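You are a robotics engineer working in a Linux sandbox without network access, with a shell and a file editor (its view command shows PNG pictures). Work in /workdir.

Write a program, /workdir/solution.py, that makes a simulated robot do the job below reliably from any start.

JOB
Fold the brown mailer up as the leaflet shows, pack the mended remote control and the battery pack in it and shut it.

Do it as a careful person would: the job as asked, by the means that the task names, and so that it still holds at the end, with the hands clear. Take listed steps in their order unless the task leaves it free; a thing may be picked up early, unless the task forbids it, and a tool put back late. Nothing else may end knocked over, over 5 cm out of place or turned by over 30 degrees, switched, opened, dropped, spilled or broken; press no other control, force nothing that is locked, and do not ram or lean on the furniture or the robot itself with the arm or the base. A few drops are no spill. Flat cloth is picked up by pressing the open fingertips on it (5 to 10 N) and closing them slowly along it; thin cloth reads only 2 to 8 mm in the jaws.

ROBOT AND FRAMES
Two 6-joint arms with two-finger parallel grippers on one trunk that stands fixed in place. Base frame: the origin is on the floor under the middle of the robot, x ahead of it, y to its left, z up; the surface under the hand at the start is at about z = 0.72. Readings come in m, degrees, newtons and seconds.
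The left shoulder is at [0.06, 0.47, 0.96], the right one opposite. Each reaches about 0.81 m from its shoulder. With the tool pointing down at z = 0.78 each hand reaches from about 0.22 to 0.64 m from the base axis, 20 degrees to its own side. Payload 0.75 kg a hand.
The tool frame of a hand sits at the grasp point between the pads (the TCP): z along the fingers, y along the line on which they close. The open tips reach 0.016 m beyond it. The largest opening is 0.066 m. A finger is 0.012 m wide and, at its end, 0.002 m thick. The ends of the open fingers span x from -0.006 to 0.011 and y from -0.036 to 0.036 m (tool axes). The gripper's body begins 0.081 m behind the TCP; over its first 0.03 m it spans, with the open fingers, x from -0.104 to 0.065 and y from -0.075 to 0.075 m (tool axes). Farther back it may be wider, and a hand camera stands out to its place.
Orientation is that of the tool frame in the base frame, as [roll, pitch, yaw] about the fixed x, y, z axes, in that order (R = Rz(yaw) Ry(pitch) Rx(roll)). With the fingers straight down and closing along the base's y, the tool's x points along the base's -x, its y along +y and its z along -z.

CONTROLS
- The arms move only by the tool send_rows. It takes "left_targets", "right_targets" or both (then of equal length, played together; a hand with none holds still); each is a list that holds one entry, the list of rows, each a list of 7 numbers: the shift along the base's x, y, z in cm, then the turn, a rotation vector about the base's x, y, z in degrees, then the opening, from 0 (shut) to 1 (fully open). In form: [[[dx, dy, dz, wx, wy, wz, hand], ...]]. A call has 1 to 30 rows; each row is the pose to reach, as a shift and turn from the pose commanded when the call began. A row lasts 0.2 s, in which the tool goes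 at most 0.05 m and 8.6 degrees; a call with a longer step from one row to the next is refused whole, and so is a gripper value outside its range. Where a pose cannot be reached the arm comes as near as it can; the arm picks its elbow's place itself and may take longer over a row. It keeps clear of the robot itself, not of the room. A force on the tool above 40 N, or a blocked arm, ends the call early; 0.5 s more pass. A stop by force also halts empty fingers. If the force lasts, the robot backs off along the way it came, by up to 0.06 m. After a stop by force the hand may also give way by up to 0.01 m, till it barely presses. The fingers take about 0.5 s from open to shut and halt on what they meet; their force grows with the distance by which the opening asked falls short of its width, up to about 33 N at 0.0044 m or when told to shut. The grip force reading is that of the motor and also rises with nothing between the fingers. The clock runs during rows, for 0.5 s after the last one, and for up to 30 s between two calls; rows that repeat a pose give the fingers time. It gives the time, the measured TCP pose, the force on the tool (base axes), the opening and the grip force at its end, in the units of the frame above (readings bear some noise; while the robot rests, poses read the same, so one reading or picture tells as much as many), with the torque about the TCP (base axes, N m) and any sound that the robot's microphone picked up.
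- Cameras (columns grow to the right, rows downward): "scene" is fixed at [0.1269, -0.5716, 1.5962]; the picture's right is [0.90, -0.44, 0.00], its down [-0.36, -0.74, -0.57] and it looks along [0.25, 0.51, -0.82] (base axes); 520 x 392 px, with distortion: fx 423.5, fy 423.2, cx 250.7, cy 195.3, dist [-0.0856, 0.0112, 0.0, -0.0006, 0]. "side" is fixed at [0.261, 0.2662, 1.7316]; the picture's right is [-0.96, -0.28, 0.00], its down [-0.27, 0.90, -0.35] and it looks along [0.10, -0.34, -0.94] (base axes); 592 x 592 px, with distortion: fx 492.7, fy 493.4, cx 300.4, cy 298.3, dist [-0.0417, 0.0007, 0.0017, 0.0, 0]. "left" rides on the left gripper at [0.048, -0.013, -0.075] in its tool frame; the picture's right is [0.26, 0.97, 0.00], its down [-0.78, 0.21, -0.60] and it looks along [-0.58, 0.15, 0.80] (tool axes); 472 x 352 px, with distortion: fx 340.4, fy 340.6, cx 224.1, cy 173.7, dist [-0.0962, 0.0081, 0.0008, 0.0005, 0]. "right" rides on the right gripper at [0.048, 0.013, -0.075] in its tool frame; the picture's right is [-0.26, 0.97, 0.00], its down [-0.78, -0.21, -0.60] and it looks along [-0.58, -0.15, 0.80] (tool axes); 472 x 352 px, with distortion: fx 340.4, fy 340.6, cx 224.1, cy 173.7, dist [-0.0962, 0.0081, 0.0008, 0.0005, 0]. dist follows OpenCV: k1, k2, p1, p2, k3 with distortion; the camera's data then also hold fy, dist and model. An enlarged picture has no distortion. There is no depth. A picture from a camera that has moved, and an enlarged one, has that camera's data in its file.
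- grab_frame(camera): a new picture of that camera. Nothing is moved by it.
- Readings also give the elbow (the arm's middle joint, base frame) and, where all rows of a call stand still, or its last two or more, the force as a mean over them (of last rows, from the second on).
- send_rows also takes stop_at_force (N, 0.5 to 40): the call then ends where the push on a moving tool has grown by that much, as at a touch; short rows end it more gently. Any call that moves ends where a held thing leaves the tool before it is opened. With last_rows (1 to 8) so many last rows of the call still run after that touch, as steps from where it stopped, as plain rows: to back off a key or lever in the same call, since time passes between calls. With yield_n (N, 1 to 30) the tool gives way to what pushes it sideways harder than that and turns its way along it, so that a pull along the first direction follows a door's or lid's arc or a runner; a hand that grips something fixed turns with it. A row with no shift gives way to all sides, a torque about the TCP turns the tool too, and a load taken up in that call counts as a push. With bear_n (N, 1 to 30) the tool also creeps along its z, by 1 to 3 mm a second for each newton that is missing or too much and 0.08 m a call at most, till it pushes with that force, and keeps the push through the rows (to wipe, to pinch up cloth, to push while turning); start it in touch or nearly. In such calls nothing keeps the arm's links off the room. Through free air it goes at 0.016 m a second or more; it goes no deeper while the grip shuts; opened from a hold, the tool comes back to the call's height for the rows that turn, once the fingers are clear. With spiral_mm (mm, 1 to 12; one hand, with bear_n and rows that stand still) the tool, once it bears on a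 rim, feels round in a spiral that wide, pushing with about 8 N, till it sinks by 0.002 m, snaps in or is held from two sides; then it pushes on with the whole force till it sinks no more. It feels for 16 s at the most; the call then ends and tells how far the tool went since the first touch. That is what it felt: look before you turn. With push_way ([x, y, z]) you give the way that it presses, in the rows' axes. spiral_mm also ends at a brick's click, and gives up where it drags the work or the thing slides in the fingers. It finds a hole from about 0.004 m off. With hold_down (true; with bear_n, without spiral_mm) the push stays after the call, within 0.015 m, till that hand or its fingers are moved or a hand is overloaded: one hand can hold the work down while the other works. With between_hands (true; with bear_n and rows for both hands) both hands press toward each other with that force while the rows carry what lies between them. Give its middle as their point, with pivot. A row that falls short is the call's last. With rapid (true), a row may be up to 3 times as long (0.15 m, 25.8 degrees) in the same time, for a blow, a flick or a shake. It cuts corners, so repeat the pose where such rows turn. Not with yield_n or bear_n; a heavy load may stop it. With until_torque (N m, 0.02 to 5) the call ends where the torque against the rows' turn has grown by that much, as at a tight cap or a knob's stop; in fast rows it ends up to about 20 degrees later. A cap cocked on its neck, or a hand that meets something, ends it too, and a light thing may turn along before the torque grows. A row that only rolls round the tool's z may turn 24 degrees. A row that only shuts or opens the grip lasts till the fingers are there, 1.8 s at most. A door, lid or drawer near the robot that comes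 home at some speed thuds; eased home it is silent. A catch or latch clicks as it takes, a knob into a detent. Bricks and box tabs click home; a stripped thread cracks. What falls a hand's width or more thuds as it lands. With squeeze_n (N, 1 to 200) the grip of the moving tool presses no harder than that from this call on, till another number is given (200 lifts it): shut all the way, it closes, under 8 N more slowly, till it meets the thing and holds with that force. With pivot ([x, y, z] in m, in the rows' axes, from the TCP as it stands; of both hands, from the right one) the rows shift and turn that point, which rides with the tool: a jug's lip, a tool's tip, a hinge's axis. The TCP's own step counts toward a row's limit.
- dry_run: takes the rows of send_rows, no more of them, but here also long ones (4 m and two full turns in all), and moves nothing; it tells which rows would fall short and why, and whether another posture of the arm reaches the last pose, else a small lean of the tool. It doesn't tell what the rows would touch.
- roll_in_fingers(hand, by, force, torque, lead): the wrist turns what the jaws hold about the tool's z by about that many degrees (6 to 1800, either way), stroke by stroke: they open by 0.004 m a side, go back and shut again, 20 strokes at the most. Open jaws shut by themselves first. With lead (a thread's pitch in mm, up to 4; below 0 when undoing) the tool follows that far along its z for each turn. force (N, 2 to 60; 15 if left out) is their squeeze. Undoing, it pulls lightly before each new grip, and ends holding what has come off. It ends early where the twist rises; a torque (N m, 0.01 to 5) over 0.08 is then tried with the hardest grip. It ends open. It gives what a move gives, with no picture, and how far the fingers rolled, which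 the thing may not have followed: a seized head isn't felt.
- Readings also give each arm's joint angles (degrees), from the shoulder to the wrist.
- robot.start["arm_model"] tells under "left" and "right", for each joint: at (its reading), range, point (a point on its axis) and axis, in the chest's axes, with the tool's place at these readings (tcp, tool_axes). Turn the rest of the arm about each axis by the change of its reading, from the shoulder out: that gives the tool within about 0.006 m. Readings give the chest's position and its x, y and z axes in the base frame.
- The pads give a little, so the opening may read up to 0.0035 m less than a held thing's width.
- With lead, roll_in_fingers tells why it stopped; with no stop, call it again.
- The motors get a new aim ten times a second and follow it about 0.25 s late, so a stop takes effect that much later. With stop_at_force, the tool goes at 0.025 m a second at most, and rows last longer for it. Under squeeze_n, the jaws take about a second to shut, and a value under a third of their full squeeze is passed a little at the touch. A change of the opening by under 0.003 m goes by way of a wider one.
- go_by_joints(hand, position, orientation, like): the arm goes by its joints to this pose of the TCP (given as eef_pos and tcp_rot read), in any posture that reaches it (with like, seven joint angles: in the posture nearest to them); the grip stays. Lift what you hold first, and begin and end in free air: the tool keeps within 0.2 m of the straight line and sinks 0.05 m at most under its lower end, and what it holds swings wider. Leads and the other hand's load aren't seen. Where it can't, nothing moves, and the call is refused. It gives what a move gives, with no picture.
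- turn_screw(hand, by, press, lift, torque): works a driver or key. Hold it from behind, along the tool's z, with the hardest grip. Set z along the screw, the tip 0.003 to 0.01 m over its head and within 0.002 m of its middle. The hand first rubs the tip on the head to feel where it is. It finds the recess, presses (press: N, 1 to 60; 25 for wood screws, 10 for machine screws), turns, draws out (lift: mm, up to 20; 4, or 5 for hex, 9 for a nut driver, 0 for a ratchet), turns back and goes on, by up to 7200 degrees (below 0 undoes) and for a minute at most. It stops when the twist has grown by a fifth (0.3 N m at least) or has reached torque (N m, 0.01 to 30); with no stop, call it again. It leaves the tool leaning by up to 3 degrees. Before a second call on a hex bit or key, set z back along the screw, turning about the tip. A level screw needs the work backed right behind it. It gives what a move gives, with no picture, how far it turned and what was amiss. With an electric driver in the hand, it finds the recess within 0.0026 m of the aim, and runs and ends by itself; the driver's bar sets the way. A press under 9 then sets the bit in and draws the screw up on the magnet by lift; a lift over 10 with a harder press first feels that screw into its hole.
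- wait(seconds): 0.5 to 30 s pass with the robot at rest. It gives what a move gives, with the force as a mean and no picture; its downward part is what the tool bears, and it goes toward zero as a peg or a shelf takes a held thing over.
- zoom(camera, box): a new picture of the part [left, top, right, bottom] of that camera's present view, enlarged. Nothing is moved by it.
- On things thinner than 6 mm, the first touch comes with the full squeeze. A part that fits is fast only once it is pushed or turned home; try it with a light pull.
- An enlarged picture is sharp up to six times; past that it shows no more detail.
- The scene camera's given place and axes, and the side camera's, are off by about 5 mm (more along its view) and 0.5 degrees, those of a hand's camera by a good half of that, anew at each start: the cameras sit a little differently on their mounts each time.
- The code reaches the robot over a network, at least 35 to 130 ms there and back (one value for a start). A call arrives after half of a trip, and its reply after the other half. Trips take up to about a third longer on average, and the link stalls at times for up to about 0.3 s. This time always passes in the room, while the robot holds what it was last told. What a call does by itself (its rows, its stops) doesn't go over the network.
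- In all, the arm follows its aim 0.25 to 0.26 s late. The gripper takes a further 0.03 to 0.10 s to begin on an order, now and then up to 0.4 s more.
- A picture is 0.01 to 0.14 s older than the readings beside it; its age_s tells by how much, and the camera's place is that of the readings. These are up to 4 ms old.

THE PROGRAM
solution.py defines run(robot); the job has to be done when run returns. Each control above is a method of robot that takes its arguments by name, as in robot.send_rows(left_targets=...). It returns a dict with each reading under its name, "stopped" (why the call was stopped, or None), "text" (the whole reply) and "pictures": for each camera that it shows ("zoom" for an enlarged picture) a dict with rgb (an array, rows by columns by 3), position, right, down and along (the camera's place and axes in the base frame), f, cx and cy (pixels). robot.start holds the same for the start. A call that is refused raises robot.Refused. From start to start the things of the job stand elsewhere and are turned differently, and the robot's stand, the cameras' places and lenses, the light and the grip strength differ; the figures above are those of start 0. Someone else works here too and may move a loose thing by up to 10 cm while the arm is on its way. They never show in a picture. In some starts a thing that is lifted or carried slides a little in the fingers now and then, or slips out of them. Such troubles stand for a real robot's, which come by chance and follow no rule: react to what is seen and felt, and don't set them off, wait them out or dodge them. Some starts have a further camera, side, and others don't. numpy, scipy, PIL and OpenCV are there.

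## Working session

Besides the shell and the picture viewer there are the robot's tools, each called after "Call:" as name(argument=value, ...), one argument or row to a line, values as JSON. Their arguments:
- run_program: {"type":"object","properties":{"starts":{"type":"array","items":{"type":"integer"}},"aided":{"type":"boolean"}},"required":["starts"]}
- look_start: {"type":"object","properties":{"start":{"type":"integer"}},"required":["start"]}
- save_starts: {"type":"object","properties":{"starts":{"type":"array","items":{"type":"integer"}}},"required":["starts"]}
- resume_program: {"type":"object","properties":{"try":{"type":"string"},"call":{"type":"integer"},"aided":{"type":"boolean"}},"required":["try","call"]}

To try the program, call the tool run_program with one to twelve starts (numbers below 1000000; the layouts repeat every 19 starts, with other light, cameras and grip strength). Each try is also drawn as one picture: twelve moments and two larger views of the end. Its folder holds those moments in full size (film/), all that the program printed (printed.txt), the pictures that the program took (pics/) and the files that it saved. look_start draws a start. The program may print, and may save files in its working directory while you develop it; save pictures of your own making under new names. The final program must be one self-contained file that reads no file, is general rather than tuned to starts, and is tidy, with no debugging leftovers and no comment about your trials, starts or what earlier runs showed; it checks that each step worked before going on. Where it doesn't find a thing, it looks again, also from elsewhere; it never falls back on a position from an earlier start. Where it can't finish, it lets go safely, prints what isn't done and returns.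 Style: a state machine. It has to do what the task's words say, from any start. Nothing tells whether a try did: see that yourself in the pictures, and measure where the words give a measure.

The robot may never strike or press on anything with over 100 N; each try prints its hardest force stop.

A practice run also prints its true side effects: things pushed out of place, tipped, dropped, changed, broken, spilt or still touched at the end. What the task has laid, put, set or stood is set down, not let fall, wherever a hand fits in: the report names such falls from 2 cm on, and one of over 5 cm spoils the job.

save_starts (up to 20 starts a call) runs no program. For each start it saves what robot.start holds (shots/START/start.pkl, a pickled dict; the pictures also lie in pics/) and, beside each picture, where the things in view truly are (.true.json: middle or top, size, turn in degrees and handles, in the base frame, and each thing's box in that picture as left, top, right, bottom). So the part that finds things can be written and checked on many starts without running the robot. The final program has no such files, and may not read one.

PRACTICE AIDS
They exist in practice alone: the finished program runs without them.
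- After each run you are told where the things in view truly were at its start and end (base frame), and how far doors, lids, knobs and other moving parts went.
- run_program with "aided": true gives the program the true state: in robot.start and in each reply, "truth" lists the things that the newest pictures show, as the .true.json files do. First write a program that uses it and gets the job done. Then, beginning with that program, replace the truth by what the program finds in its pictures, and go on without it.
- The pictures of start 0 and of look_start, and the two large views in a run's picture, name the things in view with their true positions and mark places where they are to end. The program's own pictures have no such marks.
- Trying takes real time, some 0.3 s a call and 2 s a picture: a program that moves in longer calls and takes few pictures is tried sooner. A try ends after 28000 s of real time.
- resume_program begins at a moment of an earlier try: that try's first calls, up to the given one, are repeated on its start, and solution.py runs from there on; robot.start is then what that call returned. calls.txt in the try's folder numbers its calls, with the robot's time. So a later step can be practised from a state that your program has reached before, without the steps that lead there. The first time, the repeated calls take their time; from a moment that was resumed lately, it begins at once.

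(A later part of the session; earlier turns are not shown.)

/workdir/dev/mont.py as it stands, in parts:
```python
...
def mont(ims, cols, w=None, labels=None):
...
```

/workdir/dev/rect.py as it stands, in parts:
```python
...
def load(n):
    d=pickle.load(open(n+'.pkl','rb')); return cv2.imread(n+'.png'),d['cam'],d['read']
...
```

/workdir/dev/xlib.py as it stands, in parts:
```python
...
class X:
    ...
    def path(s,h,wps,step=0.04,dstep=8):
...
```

```bash
cd /workdir && grep -n stopped runs/072_start0/printed.txt | cut -c1-160
cat dev/mont.py; python3 dev/mont.py view/m1.png 3 520 runs/073_start0/v02_.png runs/073_start0/v03_.png runs/073_start0/v06_.png runs/073_start0/v13_.png runs/072_start0/v0[3]_.png runs/073_start0/v11_.png; cat dev/flat.py; cat dev/a3c.py; cat dev/a3b.py
```

```text
8:stopped: stopped in row 9 (right hand): the held thing left the tool; the commanded pose is now the measured one
22:stopped: stopped in row 13 (left hand): the held thing left the tool; the commanded pose is now the measured one
24:stopped: stopped in row 9 (left hand): the held thing left the tool; the commanded pose is now the measured one
import cv2, numpy as np, sys
def mont(ims, cols, w=None, labels=None):
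    out=[]
    h0,w0=ims[0].shape[:2]
    if w is None: w=w0
    h=int(h0*w/w0)
    for i,im in enumerate(ims):
        s=min(w/im.shape[1],h/im.shape[0])
        r=cv2.resize(im,(int(im.shape[1]*s),int(im.shape[0]*s)),interpolation=cv2.INTER_AREA if s<1 else cv2.INTER_CUBIC)
        c=np.zeros((h,w,3),np.uint8); c[:r.shape[0],:r.shape[1]]=r
        if labels: 
            cv2.putText(c,str(labels[i]),(4,16),0,0.5,(0,0,0),3); cv2.putText(c,str(labels[i]),(4,16),0,0.5,(0,255,255),1)
        out.append(c)
    while len(out)%cols: out.append(np.zeros_like(out[0]))
    return np.vstack([np.hstack(out[i:i+cols]) for i in range(0,len(out),cols)])
if __name__=='__main__':
    o=sys.argv[1]; cols=int(sys.argv[2]); w=int(sys.argv[3]); fs=sys.argv[4:]
    cv2.imwrite(o,mont([cv2.imread(f) for f in fs],cols,w,[ '/'.join(f.split('/')[-3:]).replace('/pics','').replace('.png','') for f in fs]))
HALF=[(0,-109.5),(5.5,-111),(9.2,-114.5),(10.6,-120),(95,-120),(95,-118.3),(125,-115.7),(149.3,-102.3),(149.3,-65.5),(146,-61.8),None,
 (149.3,-60.5),(159.4,-60.5),(159.4,-56.5),(166.1,-56.3),(224.5,-53.3),(224.5,-42.5),(227.5,-40),(227.5,-22),(224.5,-19.5),(224.5,19.5),(227.5,22),(227.5,40),(224.5,42.5),(224.5,53.3),(166.1,56.3),(159.4,56.5),(159.4,60.5),(149.3,60.5),None,
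 (146,61.8),(149.3,65.5),(149.3,102.3),(125,115.7),(95,118.3),None,(95.5,124),(104,128),(113,135),(121.5,144.5),(130,156.5),(138.8,171),(138.8,209.5),(87.5,227.5),(87.5,234),(82.3,234),(82.3,267),(80.5,275),(76,282),(69,287),(61,288.7),(0,288.7),None,
 (89.5,18.6),(89.5,43.3),(94.3,43.3),(94.3,18.6),(89.5,18.6),None,(89.5,-43.3),(89.5,-18.6),(94.3,-18.6),(94.3,-43.3),(89.5,-43.3)]
def flat_edges(step=4.0):
    P=[];T=[];N=[];I=[]
    for i,(a,b) in enumerate(zip(HALF[:-1],HALF[1:])):
        if a is None or b is None: continue
        a=np.array(a,float);b=np.array(b,float);L=np.linalg.norm(b-a)
        if L<3.9: continue
        t=(b-a)/L; n=max(1,int(L/step))
        for k in range(n):
            p=a+(b-a)*(k+0.5)/n
            for s in (1,-1): P.append([s*p[0]/1000,p[1]/1000,0.003]); T.append([s*t[0],t[1],0]); N.append([s*t[1],-t[0],0]); I.append(i)
    return np.array(P),np.array(T),np.array(N),np.array(I)
def camR(c): return np.column_stack([c['right'],c['down'],c['along']])
def projc(c,d):
    z=np.maximum(d[...,2],1e-3); x=d[...,0]/z; y=d[...,1]/z
    if 'dist' in c:
        k1,k2,p1,p2,k3=c['dist']; r2=np.minimum(x*x+y*y,1.5); k=1+k1*r2+k2*r2*r2
        x,y=x*k+2*p1*x*y+p2*(r2+2*x*x),y*k+p1*(r2+2*y*y)+2*p2*x*y
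    return np.stack([c['cx']+c['f']*x,c['cy']+c.get('fy',c['f'])*y],-1)
def samp(F,uv): 
    uv=uv.astype(np.float32); return cv2.remap(F,uv[...,0],uv[...,1],cv2.INTER_LINEAR,borderMode=cv2.BORDER_REPLICATE)
def fitflat(rgb,c,Rc,tc,mask=None,sched=(40,25,15,10,6,4,3,3)):
    # Rc,tc: blank -> camera
    P,T,N,I=flat_edges(); f=rgb.astype(np.float32); F=cv2.GaussianBlur(f[...,0]-0.5*(f[...,1]+f[...,2]),(0,0),0.7)
    H,W=F.shape; x0=np.zeros(6); R0,t0=Rc.copy(),tc.copy()
    for rg in sched:
        d=P@Rc.T+tc; uv=projc(c,d); tt=projc(c,d+T@Rc.T*0.001)-uv; nn=projc(c,d+N@Rc.T*0.001)-uv
        n=np.stack([tt[:,1],-tt[:,0]],1); n/=np.linalg.norm(n,axis=1)[:,None]+1e-9; n*=np.sign((n*nn).sum(1))[:,None]
        s=np.arange(-rg-2,rg+2.01,0.5); L=uv[:,None]+s[None,:,None]*n[:,None]
        v=samp(F,L); g=v[:,:-4]-v[:,4:]; ss=s[2:-2]
        ins=(L[...,0]>1)&(L[...,0]<W-2)&(L[...,1]>1)&(L[...,1]<H-2)
        if mask is not None: ins&=samp(mask,L)<0.1
        g=g*(ins[:,:-4]&ins[:,4:])*np.exp(-0.5*(ss/rg)**2)
        k=np.clip(g.argmax(1),1,g.shape[1]-2); i=np.arange(len(k)); gm=g[i,k]
        off=ss[k]+0.25*np.clip((g[i,k-1]-g[i,k+1])/np.minimum(g[i,k-1]-2*gm+g[i,k+1],-1e-6),-1,1)
        ok=(gm>8)&(d[:,2]>0.03)&(g[i,k-1]>0)&(g[i,k+1]>0)
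        tgt=uv+off[:,None]*n
        for it in range(3):
            d=P@Rc.T+tc; uv=projc(c,d); r=((tgt-uv)*n).sum(1)
            J=[]
            for a in range(6):
                e=np.eye(3)[a%3]*1e-4; dd=d+(e if a<3 else np.cross(e,d)); J.append(((projc(c,dd)-uv)*n).sum(1)/1e-4)
            J=np.array(J).T; sc=max(0.5,rg/4); w=ok/(1+(r/sc)**2)**(1 if rg>8 else 2)/sc**2
            pr=np.array([1/0.004**2]*3+[1/0.03**2]*3)*(1 if rg>5 else 0.01)
            A=J.T@(J*w[:,None]); dx=np.linalg.solve(A+np.diag(pr),J.T@(w*r)-pr*x0); x0+=dx
            dR=Ro.from_rotvec(dx[3:]).as_matrix(); Rc=dR@Rc; tc=dR@tc+dx[:3]
    return Rc,tc,A,dict(uv=uv,ok=ok,r=r,I=I,scale=np.abs((nn*n).sum(1)))
for f in ('xlib','kin','flat'): exec(open('/workdir/dev/%s.py'%f).read())
from scipy.optimize import least_squares
D='/workdir/runs/005_start0/'
out,c,B=pickle.load(open(D+'fit.pkl','rb')); data=pickle.load(open(D+'data.pkl','rb'))[0]
def grav(h,q):
    p,R,o,a=fk(h,q,True); e,w=o[2],o[3]; t=np.zeros(6)
    for m,cm,n in ((0.97,SH[h]+(e-SH[h])*0.7,2),(0.85,e+(w-e)*0.4,3),(0.45,e+(w-e)*0.75,4),(0.12,w+R[:,2]*0.05,5),(0.6,w+R@[-0.012,0,0.11],6)):
        t[:n]+=(np.cross(cm-o[:n],[0,0,-9.81*m])*a[:n]).sum(1)
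    return t
names=['off','mount','sag','back','gain','sin','cos','base','len']
obs=[]
for h,k,r,cam,Rc,tc,A,n,_ in out:
    R=rpy(r[h+'_tcp_rot']); p=np.array(r[h+'_eef_pos']); q=ik(h,p,R,qread(r,h)); C=camR(cam); u,_,vt=np.linalg.svd(C); C=u@vt
    obs.append((h,q,grav(h,q),R.T@C,R.T@(cam['position']-p),Rc,tc,np.linalg.cholesky(np.linalg.inv(np.linalg.inv(A/2+np.eye(6))+np.diag([0.0003**2]*3+[0.001**2]*3))).T))
def model(x,h,q,g):
    P=x[3:].reshape(2,-1,6)[int(h=='left')]
    qq=q+P[0]*0.03+P[2]*g*0.01+P[3]*np.tanh(g/0.03)*0.005+P[4]*0.02*(q-[0,0.7,1.2,0,1,0])+P[5]*0.01*np.sin(q)+P[6]*0.01*np.cos(q)
    p,R,o,a=fk(h,qq,True); p=p+P[8][0]*0.01*(o[2]-o[0])+P[8][1]*0.01*(o[3]-o[2])
    Rb=Ro.from_rotvec(P[7][3:]*0.01).as_matrix(); p=SH[h]+Rb@(p-SH[h])+P[7][:3]*0.003
    return p,Rb@R,P[1]
def res(x,use=None,raw=False):
    Bb=Rz(x[2]*0.005)@B; cb=c+[x[0]*0.001,x[1]*0.001,0]; rr=[]
    for i,(h,q,g,Rm,pm,Rc,tc,L) in enumerate(obs):
        if use is not None and i not in use: continue
        p,R,m=model(x,h,q,g); C=R@Rm@Ro.from_rotvec(m[3:]*0.005).as_matrix(); pc=p+R@(pm+m[:3]*0.003)
        dR=C.T@Bb@Rc.T; dt=C.T@(cb-pc)-dR@tc; e=np.r_[dt,Ro.from_matrix(dR).as_rotvec()]
        rr.append(np.r_[C@(dt+np.cross(e[3:],Rm.T@-pm))*1000,np.degrees(e[3:])] if raw else L@e)
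    return np.array(rr)
def fit(act,use=None):
    m=np.r_[np.ones(3),np.tile(np.repeat([n in act for n in names],6),2)].astype(bool)
    def f(y): x=np.zeros(len(m)); x[m]=y; return np.r_[res(x,use).ravel(),y]
    y=np.zeros(m.sum())
    for it in range(3):
        r=f(y); J=np.array([(f(y+1e-4*e)-r)/1e-4 for e in np.eye(len(y))]).T; y=y-np.linalg.lstsq(J,r,rcond=None)[0]
    x=np.zeros(len(m)); x[m]=y; return x,(f(y)**2).sum()
if __name__=='__main__':
  for act in (['off'],['off','mount'],['off','mount','sag'],['off','mount','sag','back'],['off','mount','sag','gain'],['off','mount','sag','sin','cos'],['off','mount','sag','base','len'],names):
    x,cost=fit(act); r=res(x,raw=True); print(act,'cost %.0f'%cost,'rms',np.round(np.sqrt((r[:26]**2).mean(0)),2),np.round(np.sqrt((r[26:]**2).mean(0)),2))
    if act in(['off','mount','sag','back'],names): print(np.round(x[:3],2)); print(np.round(np.hstack(x[3:].reshape(2,-1,6))[:len(act)],2))
for f in ('xlib','kin','flat'): exec(open('/workdir/dev/%s.py'%f).read())
import sys; sys.path.insert(0,'/workdir/dev')
from rect import load; from mont import mont
D='/workdir/runs/005_start0/'
data,c,B=pickle.load(open(D+'data.pkl','rb')); out=[];ims=[]; seg={}
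for h in ('right','left'):
    st=np.array([load(D+'%s%02d'%(h,k))[0].max(2) for k in range(26)])
    mask=cv2.dilate((np.percentile(st,80,axis=0)<85).astype(np.float32),np.ones((9,9)))
    for k in range(26):
        im,cam,r=load(D+'%s%02d'%(h,k)); C=camR(cam); u,_,vt=np.linalg.svd(C); C=u@vt
        Rc,tc,A,o=fitflat(im[...,::-1],cam,C.T@B,C.T@(c-cam['position']),mask)
        Ct=B@Rc.T; pt=c-Ct@tc
        R=rpy(r[h+'_tcp_rot']); p=np.array(r[h+'_eef_pos']); Rt=Ct@C.T@R; ptcp=pt+Ct@C.T@(p-cam['position'])
        good=o['ok']&(np.abs(o['r'])<1.5)
        sd=np.sqrt(np.diag(np.linalg.inv(A+np.eye(6))))
        if k<10: print(h[0],k,'n',good.sum(),o['ok'].sum(),'rms %.2f'%o['r'][good].std(),'dTCP',np.round((ptcp-p)*1000,1),'dR',np.round(Ro.from_matrix(Rt@R.T).as_rotvec(degrees=True),1),'sd',np.round(sd[:3].max()*1000,1))
        out.append((h,k,r,cam,Rc,tc,A,good.sum(),o['ok'].sum()))
        for i in np.unique(o['I'][good]): m=good&(o['I']==i); seg.setdefault(i,[]).extend(o['r'][m]/o['scale'][m])
        for (u,v),g in zip(o['uv'],good): 
            if abs(u)<1e4 and abs(v)<1e4: cv2.circle(im,(int(round(u)),int(round(v))),1,(0,255,0) if g else (0,0,255),-1)
        ims.append(im)
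pickle.dump((out,c,B),open(D+'fit.pkl','wb'))
print({int(i):round(float(np.median(v)),2) for i,v in seg.items()})
cv2.imwrite('/workdir/view/a.png',mont(ims[:4]+ims[26:30],4,400))
```

View /workdir/view/m1.png

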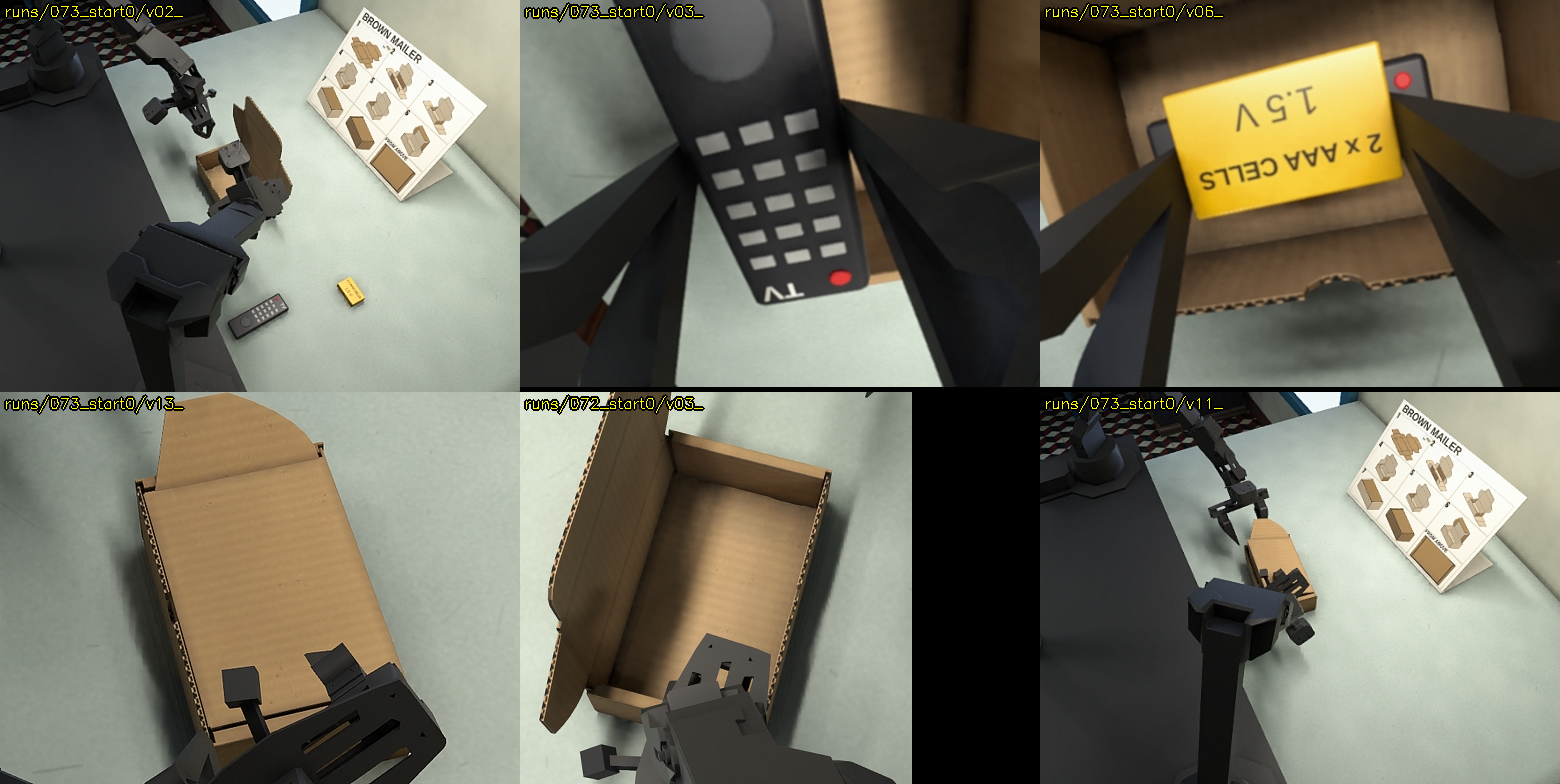

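```bash
cd /workdir && ls -d --full-time -l runs/00* | cut -c24-; python3 - <<'E'
import pickle,json,numpy as np,glob
np.set_printoptions(precision=3,suppress=True,linewidth=170)
for k in range(19):
    s=pickle.load(open('shots/%d/start.pkl'%k,'rb')); t=json.load(open(glob.glob('shots/%d/pics/*scene.true.json'%k)[0])); t=t if isinstance(t,list) else t.get('things',t)
    m=[x for x in t if x['name']=='brown mailer'][0]; c=s['pictures']['scene']
    print(k,list(s['pictures']),np.array(c['position']),round(c['f']),c['rgb'].shape[:2],s['pictures']['left']['rgb'].shape[:2],round(s['pictures']['left']['f']),m['centre'][2],s['chest position'],s['arm_model']['left']['joints'][0]['point'] if 'joints' in s['arm_model']['left'] else list(s['arm_model']['left']))
E
python3 dev/mont.py view/m1.png 5 320 $(for k in $(seq 0 18); do ls shots/$k/pics/*scene.png; done)
```

```text
t 4096 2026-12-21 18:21:16.304855474 +0000 runs/002_start2
t 4096 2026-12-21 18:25:22.268863951 +0000 runs/003_start10
t 4096 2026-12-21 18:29:27.452872402 +0000 runs/004_start0
t 4096 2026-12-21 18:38:26.148890967 +0000 runs/005_start0
t 4096 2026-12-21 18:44:11.360902865 +0000 runs/006_start0
t 4096 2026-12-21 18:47:27.020909608 +0000 runs/007_start0
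t 4096 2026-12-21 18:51:24.748917801 +0000 runs/008_start0
t 4096 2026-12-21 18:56:00.468927304 +0000 runs/009_start0
0 ['scene', 'right', 'left', 'side'] [ 0.127 -0.572  1.596] 424 (392, 520) (352, 472) 340 0.721 [0.0, 0.0002, 0.96] ['at', 'range', 'point', 'axis', 'slides', 'tcp', 'tool_axes']
1 ['scene', 'right', 'left', 'side'] [0.144 0.872 1.643] 494 (392, 520) (352, 472) 340 0.721 [0.0001, -0.0, 0.9601] ['at', 'range', 'point', 'axis', 'slides', 'tcp', 'tool_axes']
2 ['scene', 'right', 'left', 'side'] [ 0.859 -0.375  1.633] 417 (392, 520) (352, 472) 340 0.721 [-0.0, -0.0001, 0.96] ['at', 'range', 'point', 'axis', 'slides', 'tcp', 'tool_axes']
3 ['scene', 'right', 'left', 'side'] [ 0.701 -0.462  1.581] 373 (392, 520) (352, 472) 340 0.721 [0.0, 0.0, 0.9602] ['at', 'range', 'point', 'axis', 'slides', 'tcp', 'tool_axes']
4 ['scene', 'right', 'left', 'side'] [0.411 0.654 1.331] 405 (392, 520) (352, 472) 340 0.721 [0.0002, -0.0001, 0.9601] ['at', 'range', 'point', 'axis', 'slides', 'tcp', 'tool_axes']
5 ['scene', 'right', 'left', 'side'] [0.415 0.684 1.429] 405 (392, 520) (352, 472) 340 0.721 [-0.0, -0.0002, 0.96] ['at', 'range', 'point', 'axis', 'slides', 'tcp', 'tool_axes']
6 ['scene', 'right', 'left', 'side'] [0.837 0.955 1.493] 494 (392, 520) (352, 472) 340 0.721 [-0.0001, 0.0, 0.9601] ['at', 'range', 'point', 'axis', 'slides', 'tcp', 'tool_axes']
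7 ['scene', 'right', 'left', 'side'] [0.416 0.724 1.344] 407 (392, 520) (352, 472) 340 0.721 [-0.0001, 0.0001, 0.96] ['at', 'range', 'point', 'axis', 'slides', 'tcp', 'tool_axes']
8 ['scene', 'right', 'left', 'side'] [ 0.176 -0.499  1.616] 438 (392, 520) (352, 472) 340 0.721 [0.0001, -0.0001, 0.9601] ['at', 'range', 'point', 'axis', 'slides', 'tcp', 'tool_axes']
9 ['scene', 'right', 'left', 'side'] [0.871 0.532 1.46 ] 376 (392, 520) (352, 472) 340 0.721 [0.0002, -0.0, 0.9599] ['at', 'range', 'point', 'axis', 'slides', 'tcp', 'tool_axes']
10 ['scene', 'right', 'left', 'side'] [0.347 0.692 1.356] 420 (392, 520) (352, 472) 340 0.721 [-0.0001, 0.0001, 0.96] ['at', 'range', 'point', 'axis', 'slides', 'tcp', 'tool_axes']
11 ['scene', 'right', 'left', 'side'] [0.589 0.582 1.45 ] 434 (392, 520) (352, 472) 340 0.721 [-0.0, 0.0, 0.9598] ['at', 'range', 'point', 'axis', 'slides', 'tcp', 'tool_axes']
12 ['scene', 'right', 'left', 'side'] [-0.046 -0.354  1.582] 382 (392, 520) (352, 472) 340 0.721 [-0.0, 0.0, 0.9602] ['at', 'range', 'point', 'axis', 'slides', 'tcp', 'tool_axes']
13 ['scene', 'right', 'left', 'side'] [ 0.207 -0.57   1.577] 421 (392, 520) (352, 472) 340 0.721 [-0.0, 0.0, 0.9601] ['at', 'range', 'point', 'axis', 'slides', 'tcp', 'tool_axes']
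14 ['scene', 'right', 'left', 'side'] [ 0.865 -0.414  1.549] 400 (392, 520) (352, 472) 340 0.721 [0.0002, 0.0001, 0.9599] ['at', 'range', 'point', 'axis', 'slides', 'tcp', 'tool_axes']
15 ['scene', 'right', 'left', 'side'] [ 0.87  -0.288  1.625] 403 (392, 520) (352, 472) 340 0.721 [-0.0, 0.0001, 0.96] ['at', 'range', 'point', 'axis', 'slides', 'tcp', 'tool_axes']
16 ['scene', 'right', 'left', 'side'] [0.057 0.922 1.51 ] 494 (392, 520) (352, 472) 340 0.721 [-0.0001, -0.0001, 0.96] ['at', 'range', 'point', 'axis', 'slides', 'tcp', 'tool_axes']
17 ['scene', 'right', 'left', 'side'] [0.924 0.19  1.533] 438 (392, 520) (352, 472) 340 0.721 [0.0, 0.0001, 0.9602] ['at', 'range', 'point', 'axis', 'slides', 'tcp', 'tool_axes']
18 ['scene', 'right', 'left', 'side'] [0.627 0.691 1.358] 420 (392, 520) (352, 472) 340 0.721 [-0.0002, 0.0, 0.9598] ['at', 'range', 'point', 'axis', 'slides', 'tcp', 'tool_axes']
```

View /workdir/view/m1.png

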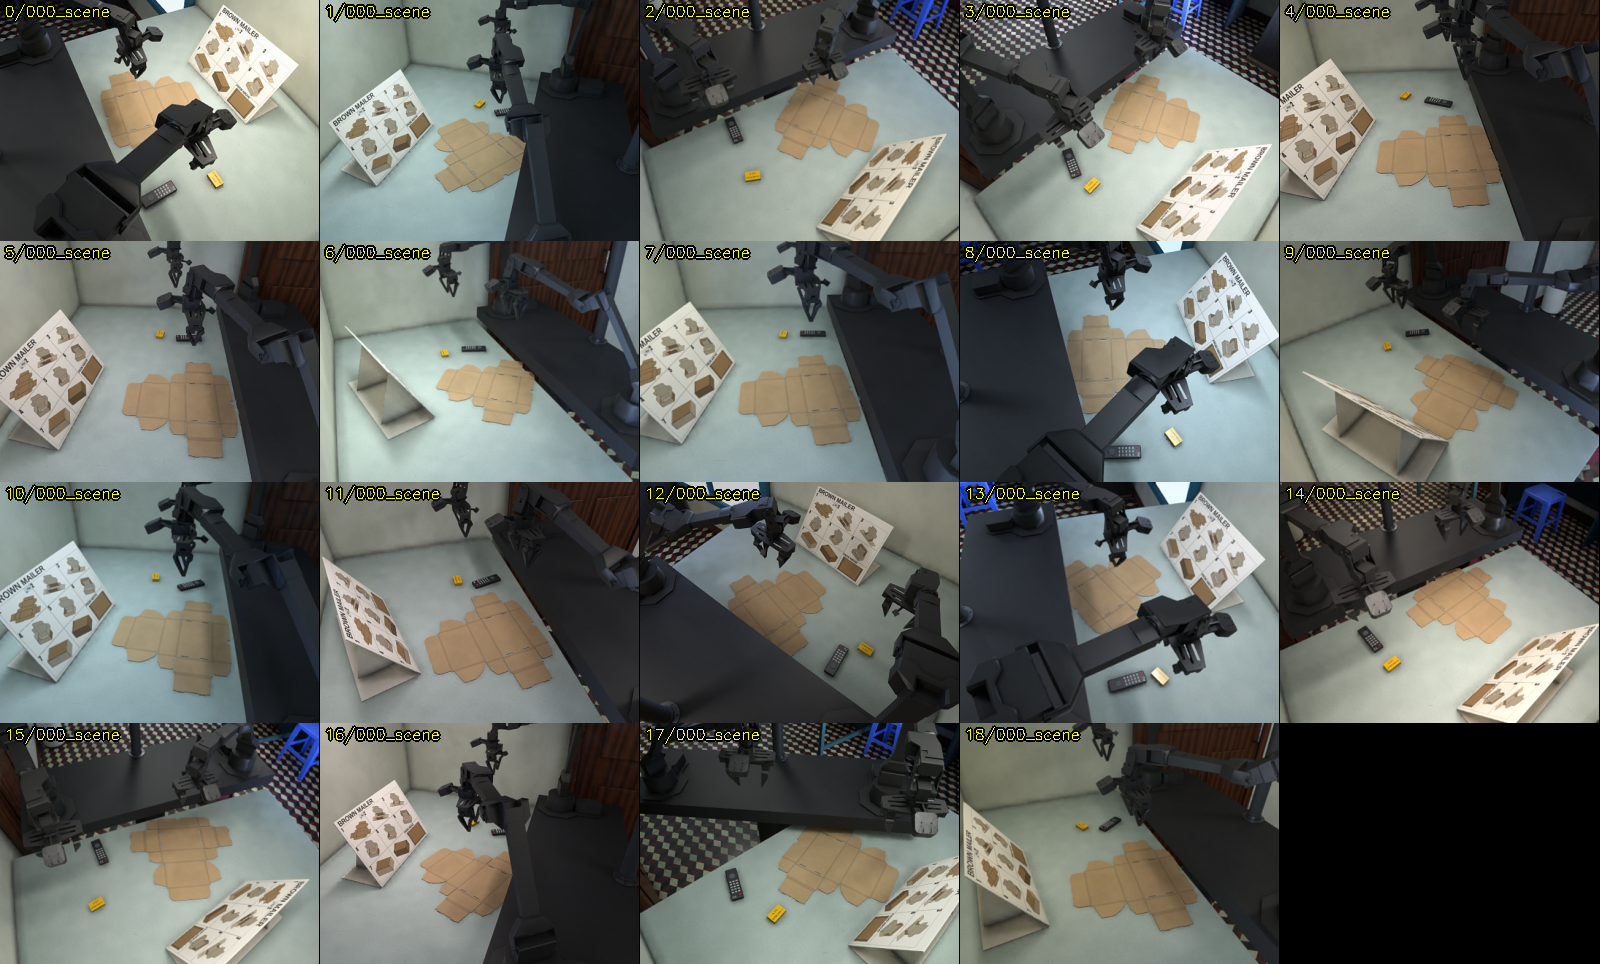

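```bash
cd /workdir && cat > /tmp/q2.py <<'E'
import cv2,numpy as np,glob,sys
sys.path.insert(0,'dev'); from mont import mont
def classes(rgb):
    f=cv2.GaussianBlur(rgb.astype(np.float32),(0,0),0.6)+4
    l=np.log(f); w=l[...,0]-0.5*(l[...,1]+l[...,2]); light=f[...,1]
    bright=light>0.55*np.percentile(light,90)
    base=np.percentile(w[bright],15); w=w-base
    tl=np.median(light[bright&(w<0.12)])
    card=(w>0.25)&(light>0.1*tl); table=(w<0.2)&(light>0.42*tl)
    return w,card,table,base,tl,np.median(w[card]) if card.any() else 0
ims=[]
fs=['shots/%d/pics/000_left.png'%k for k in (0,1,2,6,8,10,13,16,17)]+['runs/073_start0/v%02d_.png'%k for k in (6,13)]+['runs/072_start0/v03_.png']
for f in fs:
    im=cv2.imread(f); w,c,t,*s=classes(im[...,::-1]); o=np.zeros_like(im); o[c]=(0,0,255); o[t]=(0,255,0); ims+=[im,o]; print(f,np.round(s,2))
cv2.imwrite('view/m1.png',mont(ims,6,270))
E
python3 /tmp/q2.py
```

```text
shots/0/pics/000_left.png [ -0.   182.41   0.36]
shots/1/pics/000_left.png [-7.0000e-02  1.4446e+02  3.9000e-01]
shots/2/pics/000_left.png [-9.0000e-02  1.7938e+02  3.7000e-01]
shots/6/pics/000_left.png [-1.0000e-01  1.6609e+02  3.7000e-01]
shots/8/pics/000_left.png [-1.3000e-01  1.7217e+02  3.6000e-01]
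shots/10/pics/000_left.png [-8.000e-02  1.703e+02  3.600e-01]
shots/13/pics/000_left.png [-1.1000e-01  1.5801e+02  3.6000e-01]
shots/16/pics/000_left.png [-2.0000e-02  1.5016e+02  3.7000e-01]
shots/17/pics/000_left.png [-6.0000e-02  1.5678e+02  4.1000e-01]
runs/073_start0/v06_.png [-2.0000e-02  1.3994e+02  4.5000e-01]
runs/073_start0/v13_.png [-2.0000e-02  1.6264e+02  4.2000e-01]
runs/072_start0/v03_.png [-1.0000e-02  1.8782e+02  3.8000e-01]
```

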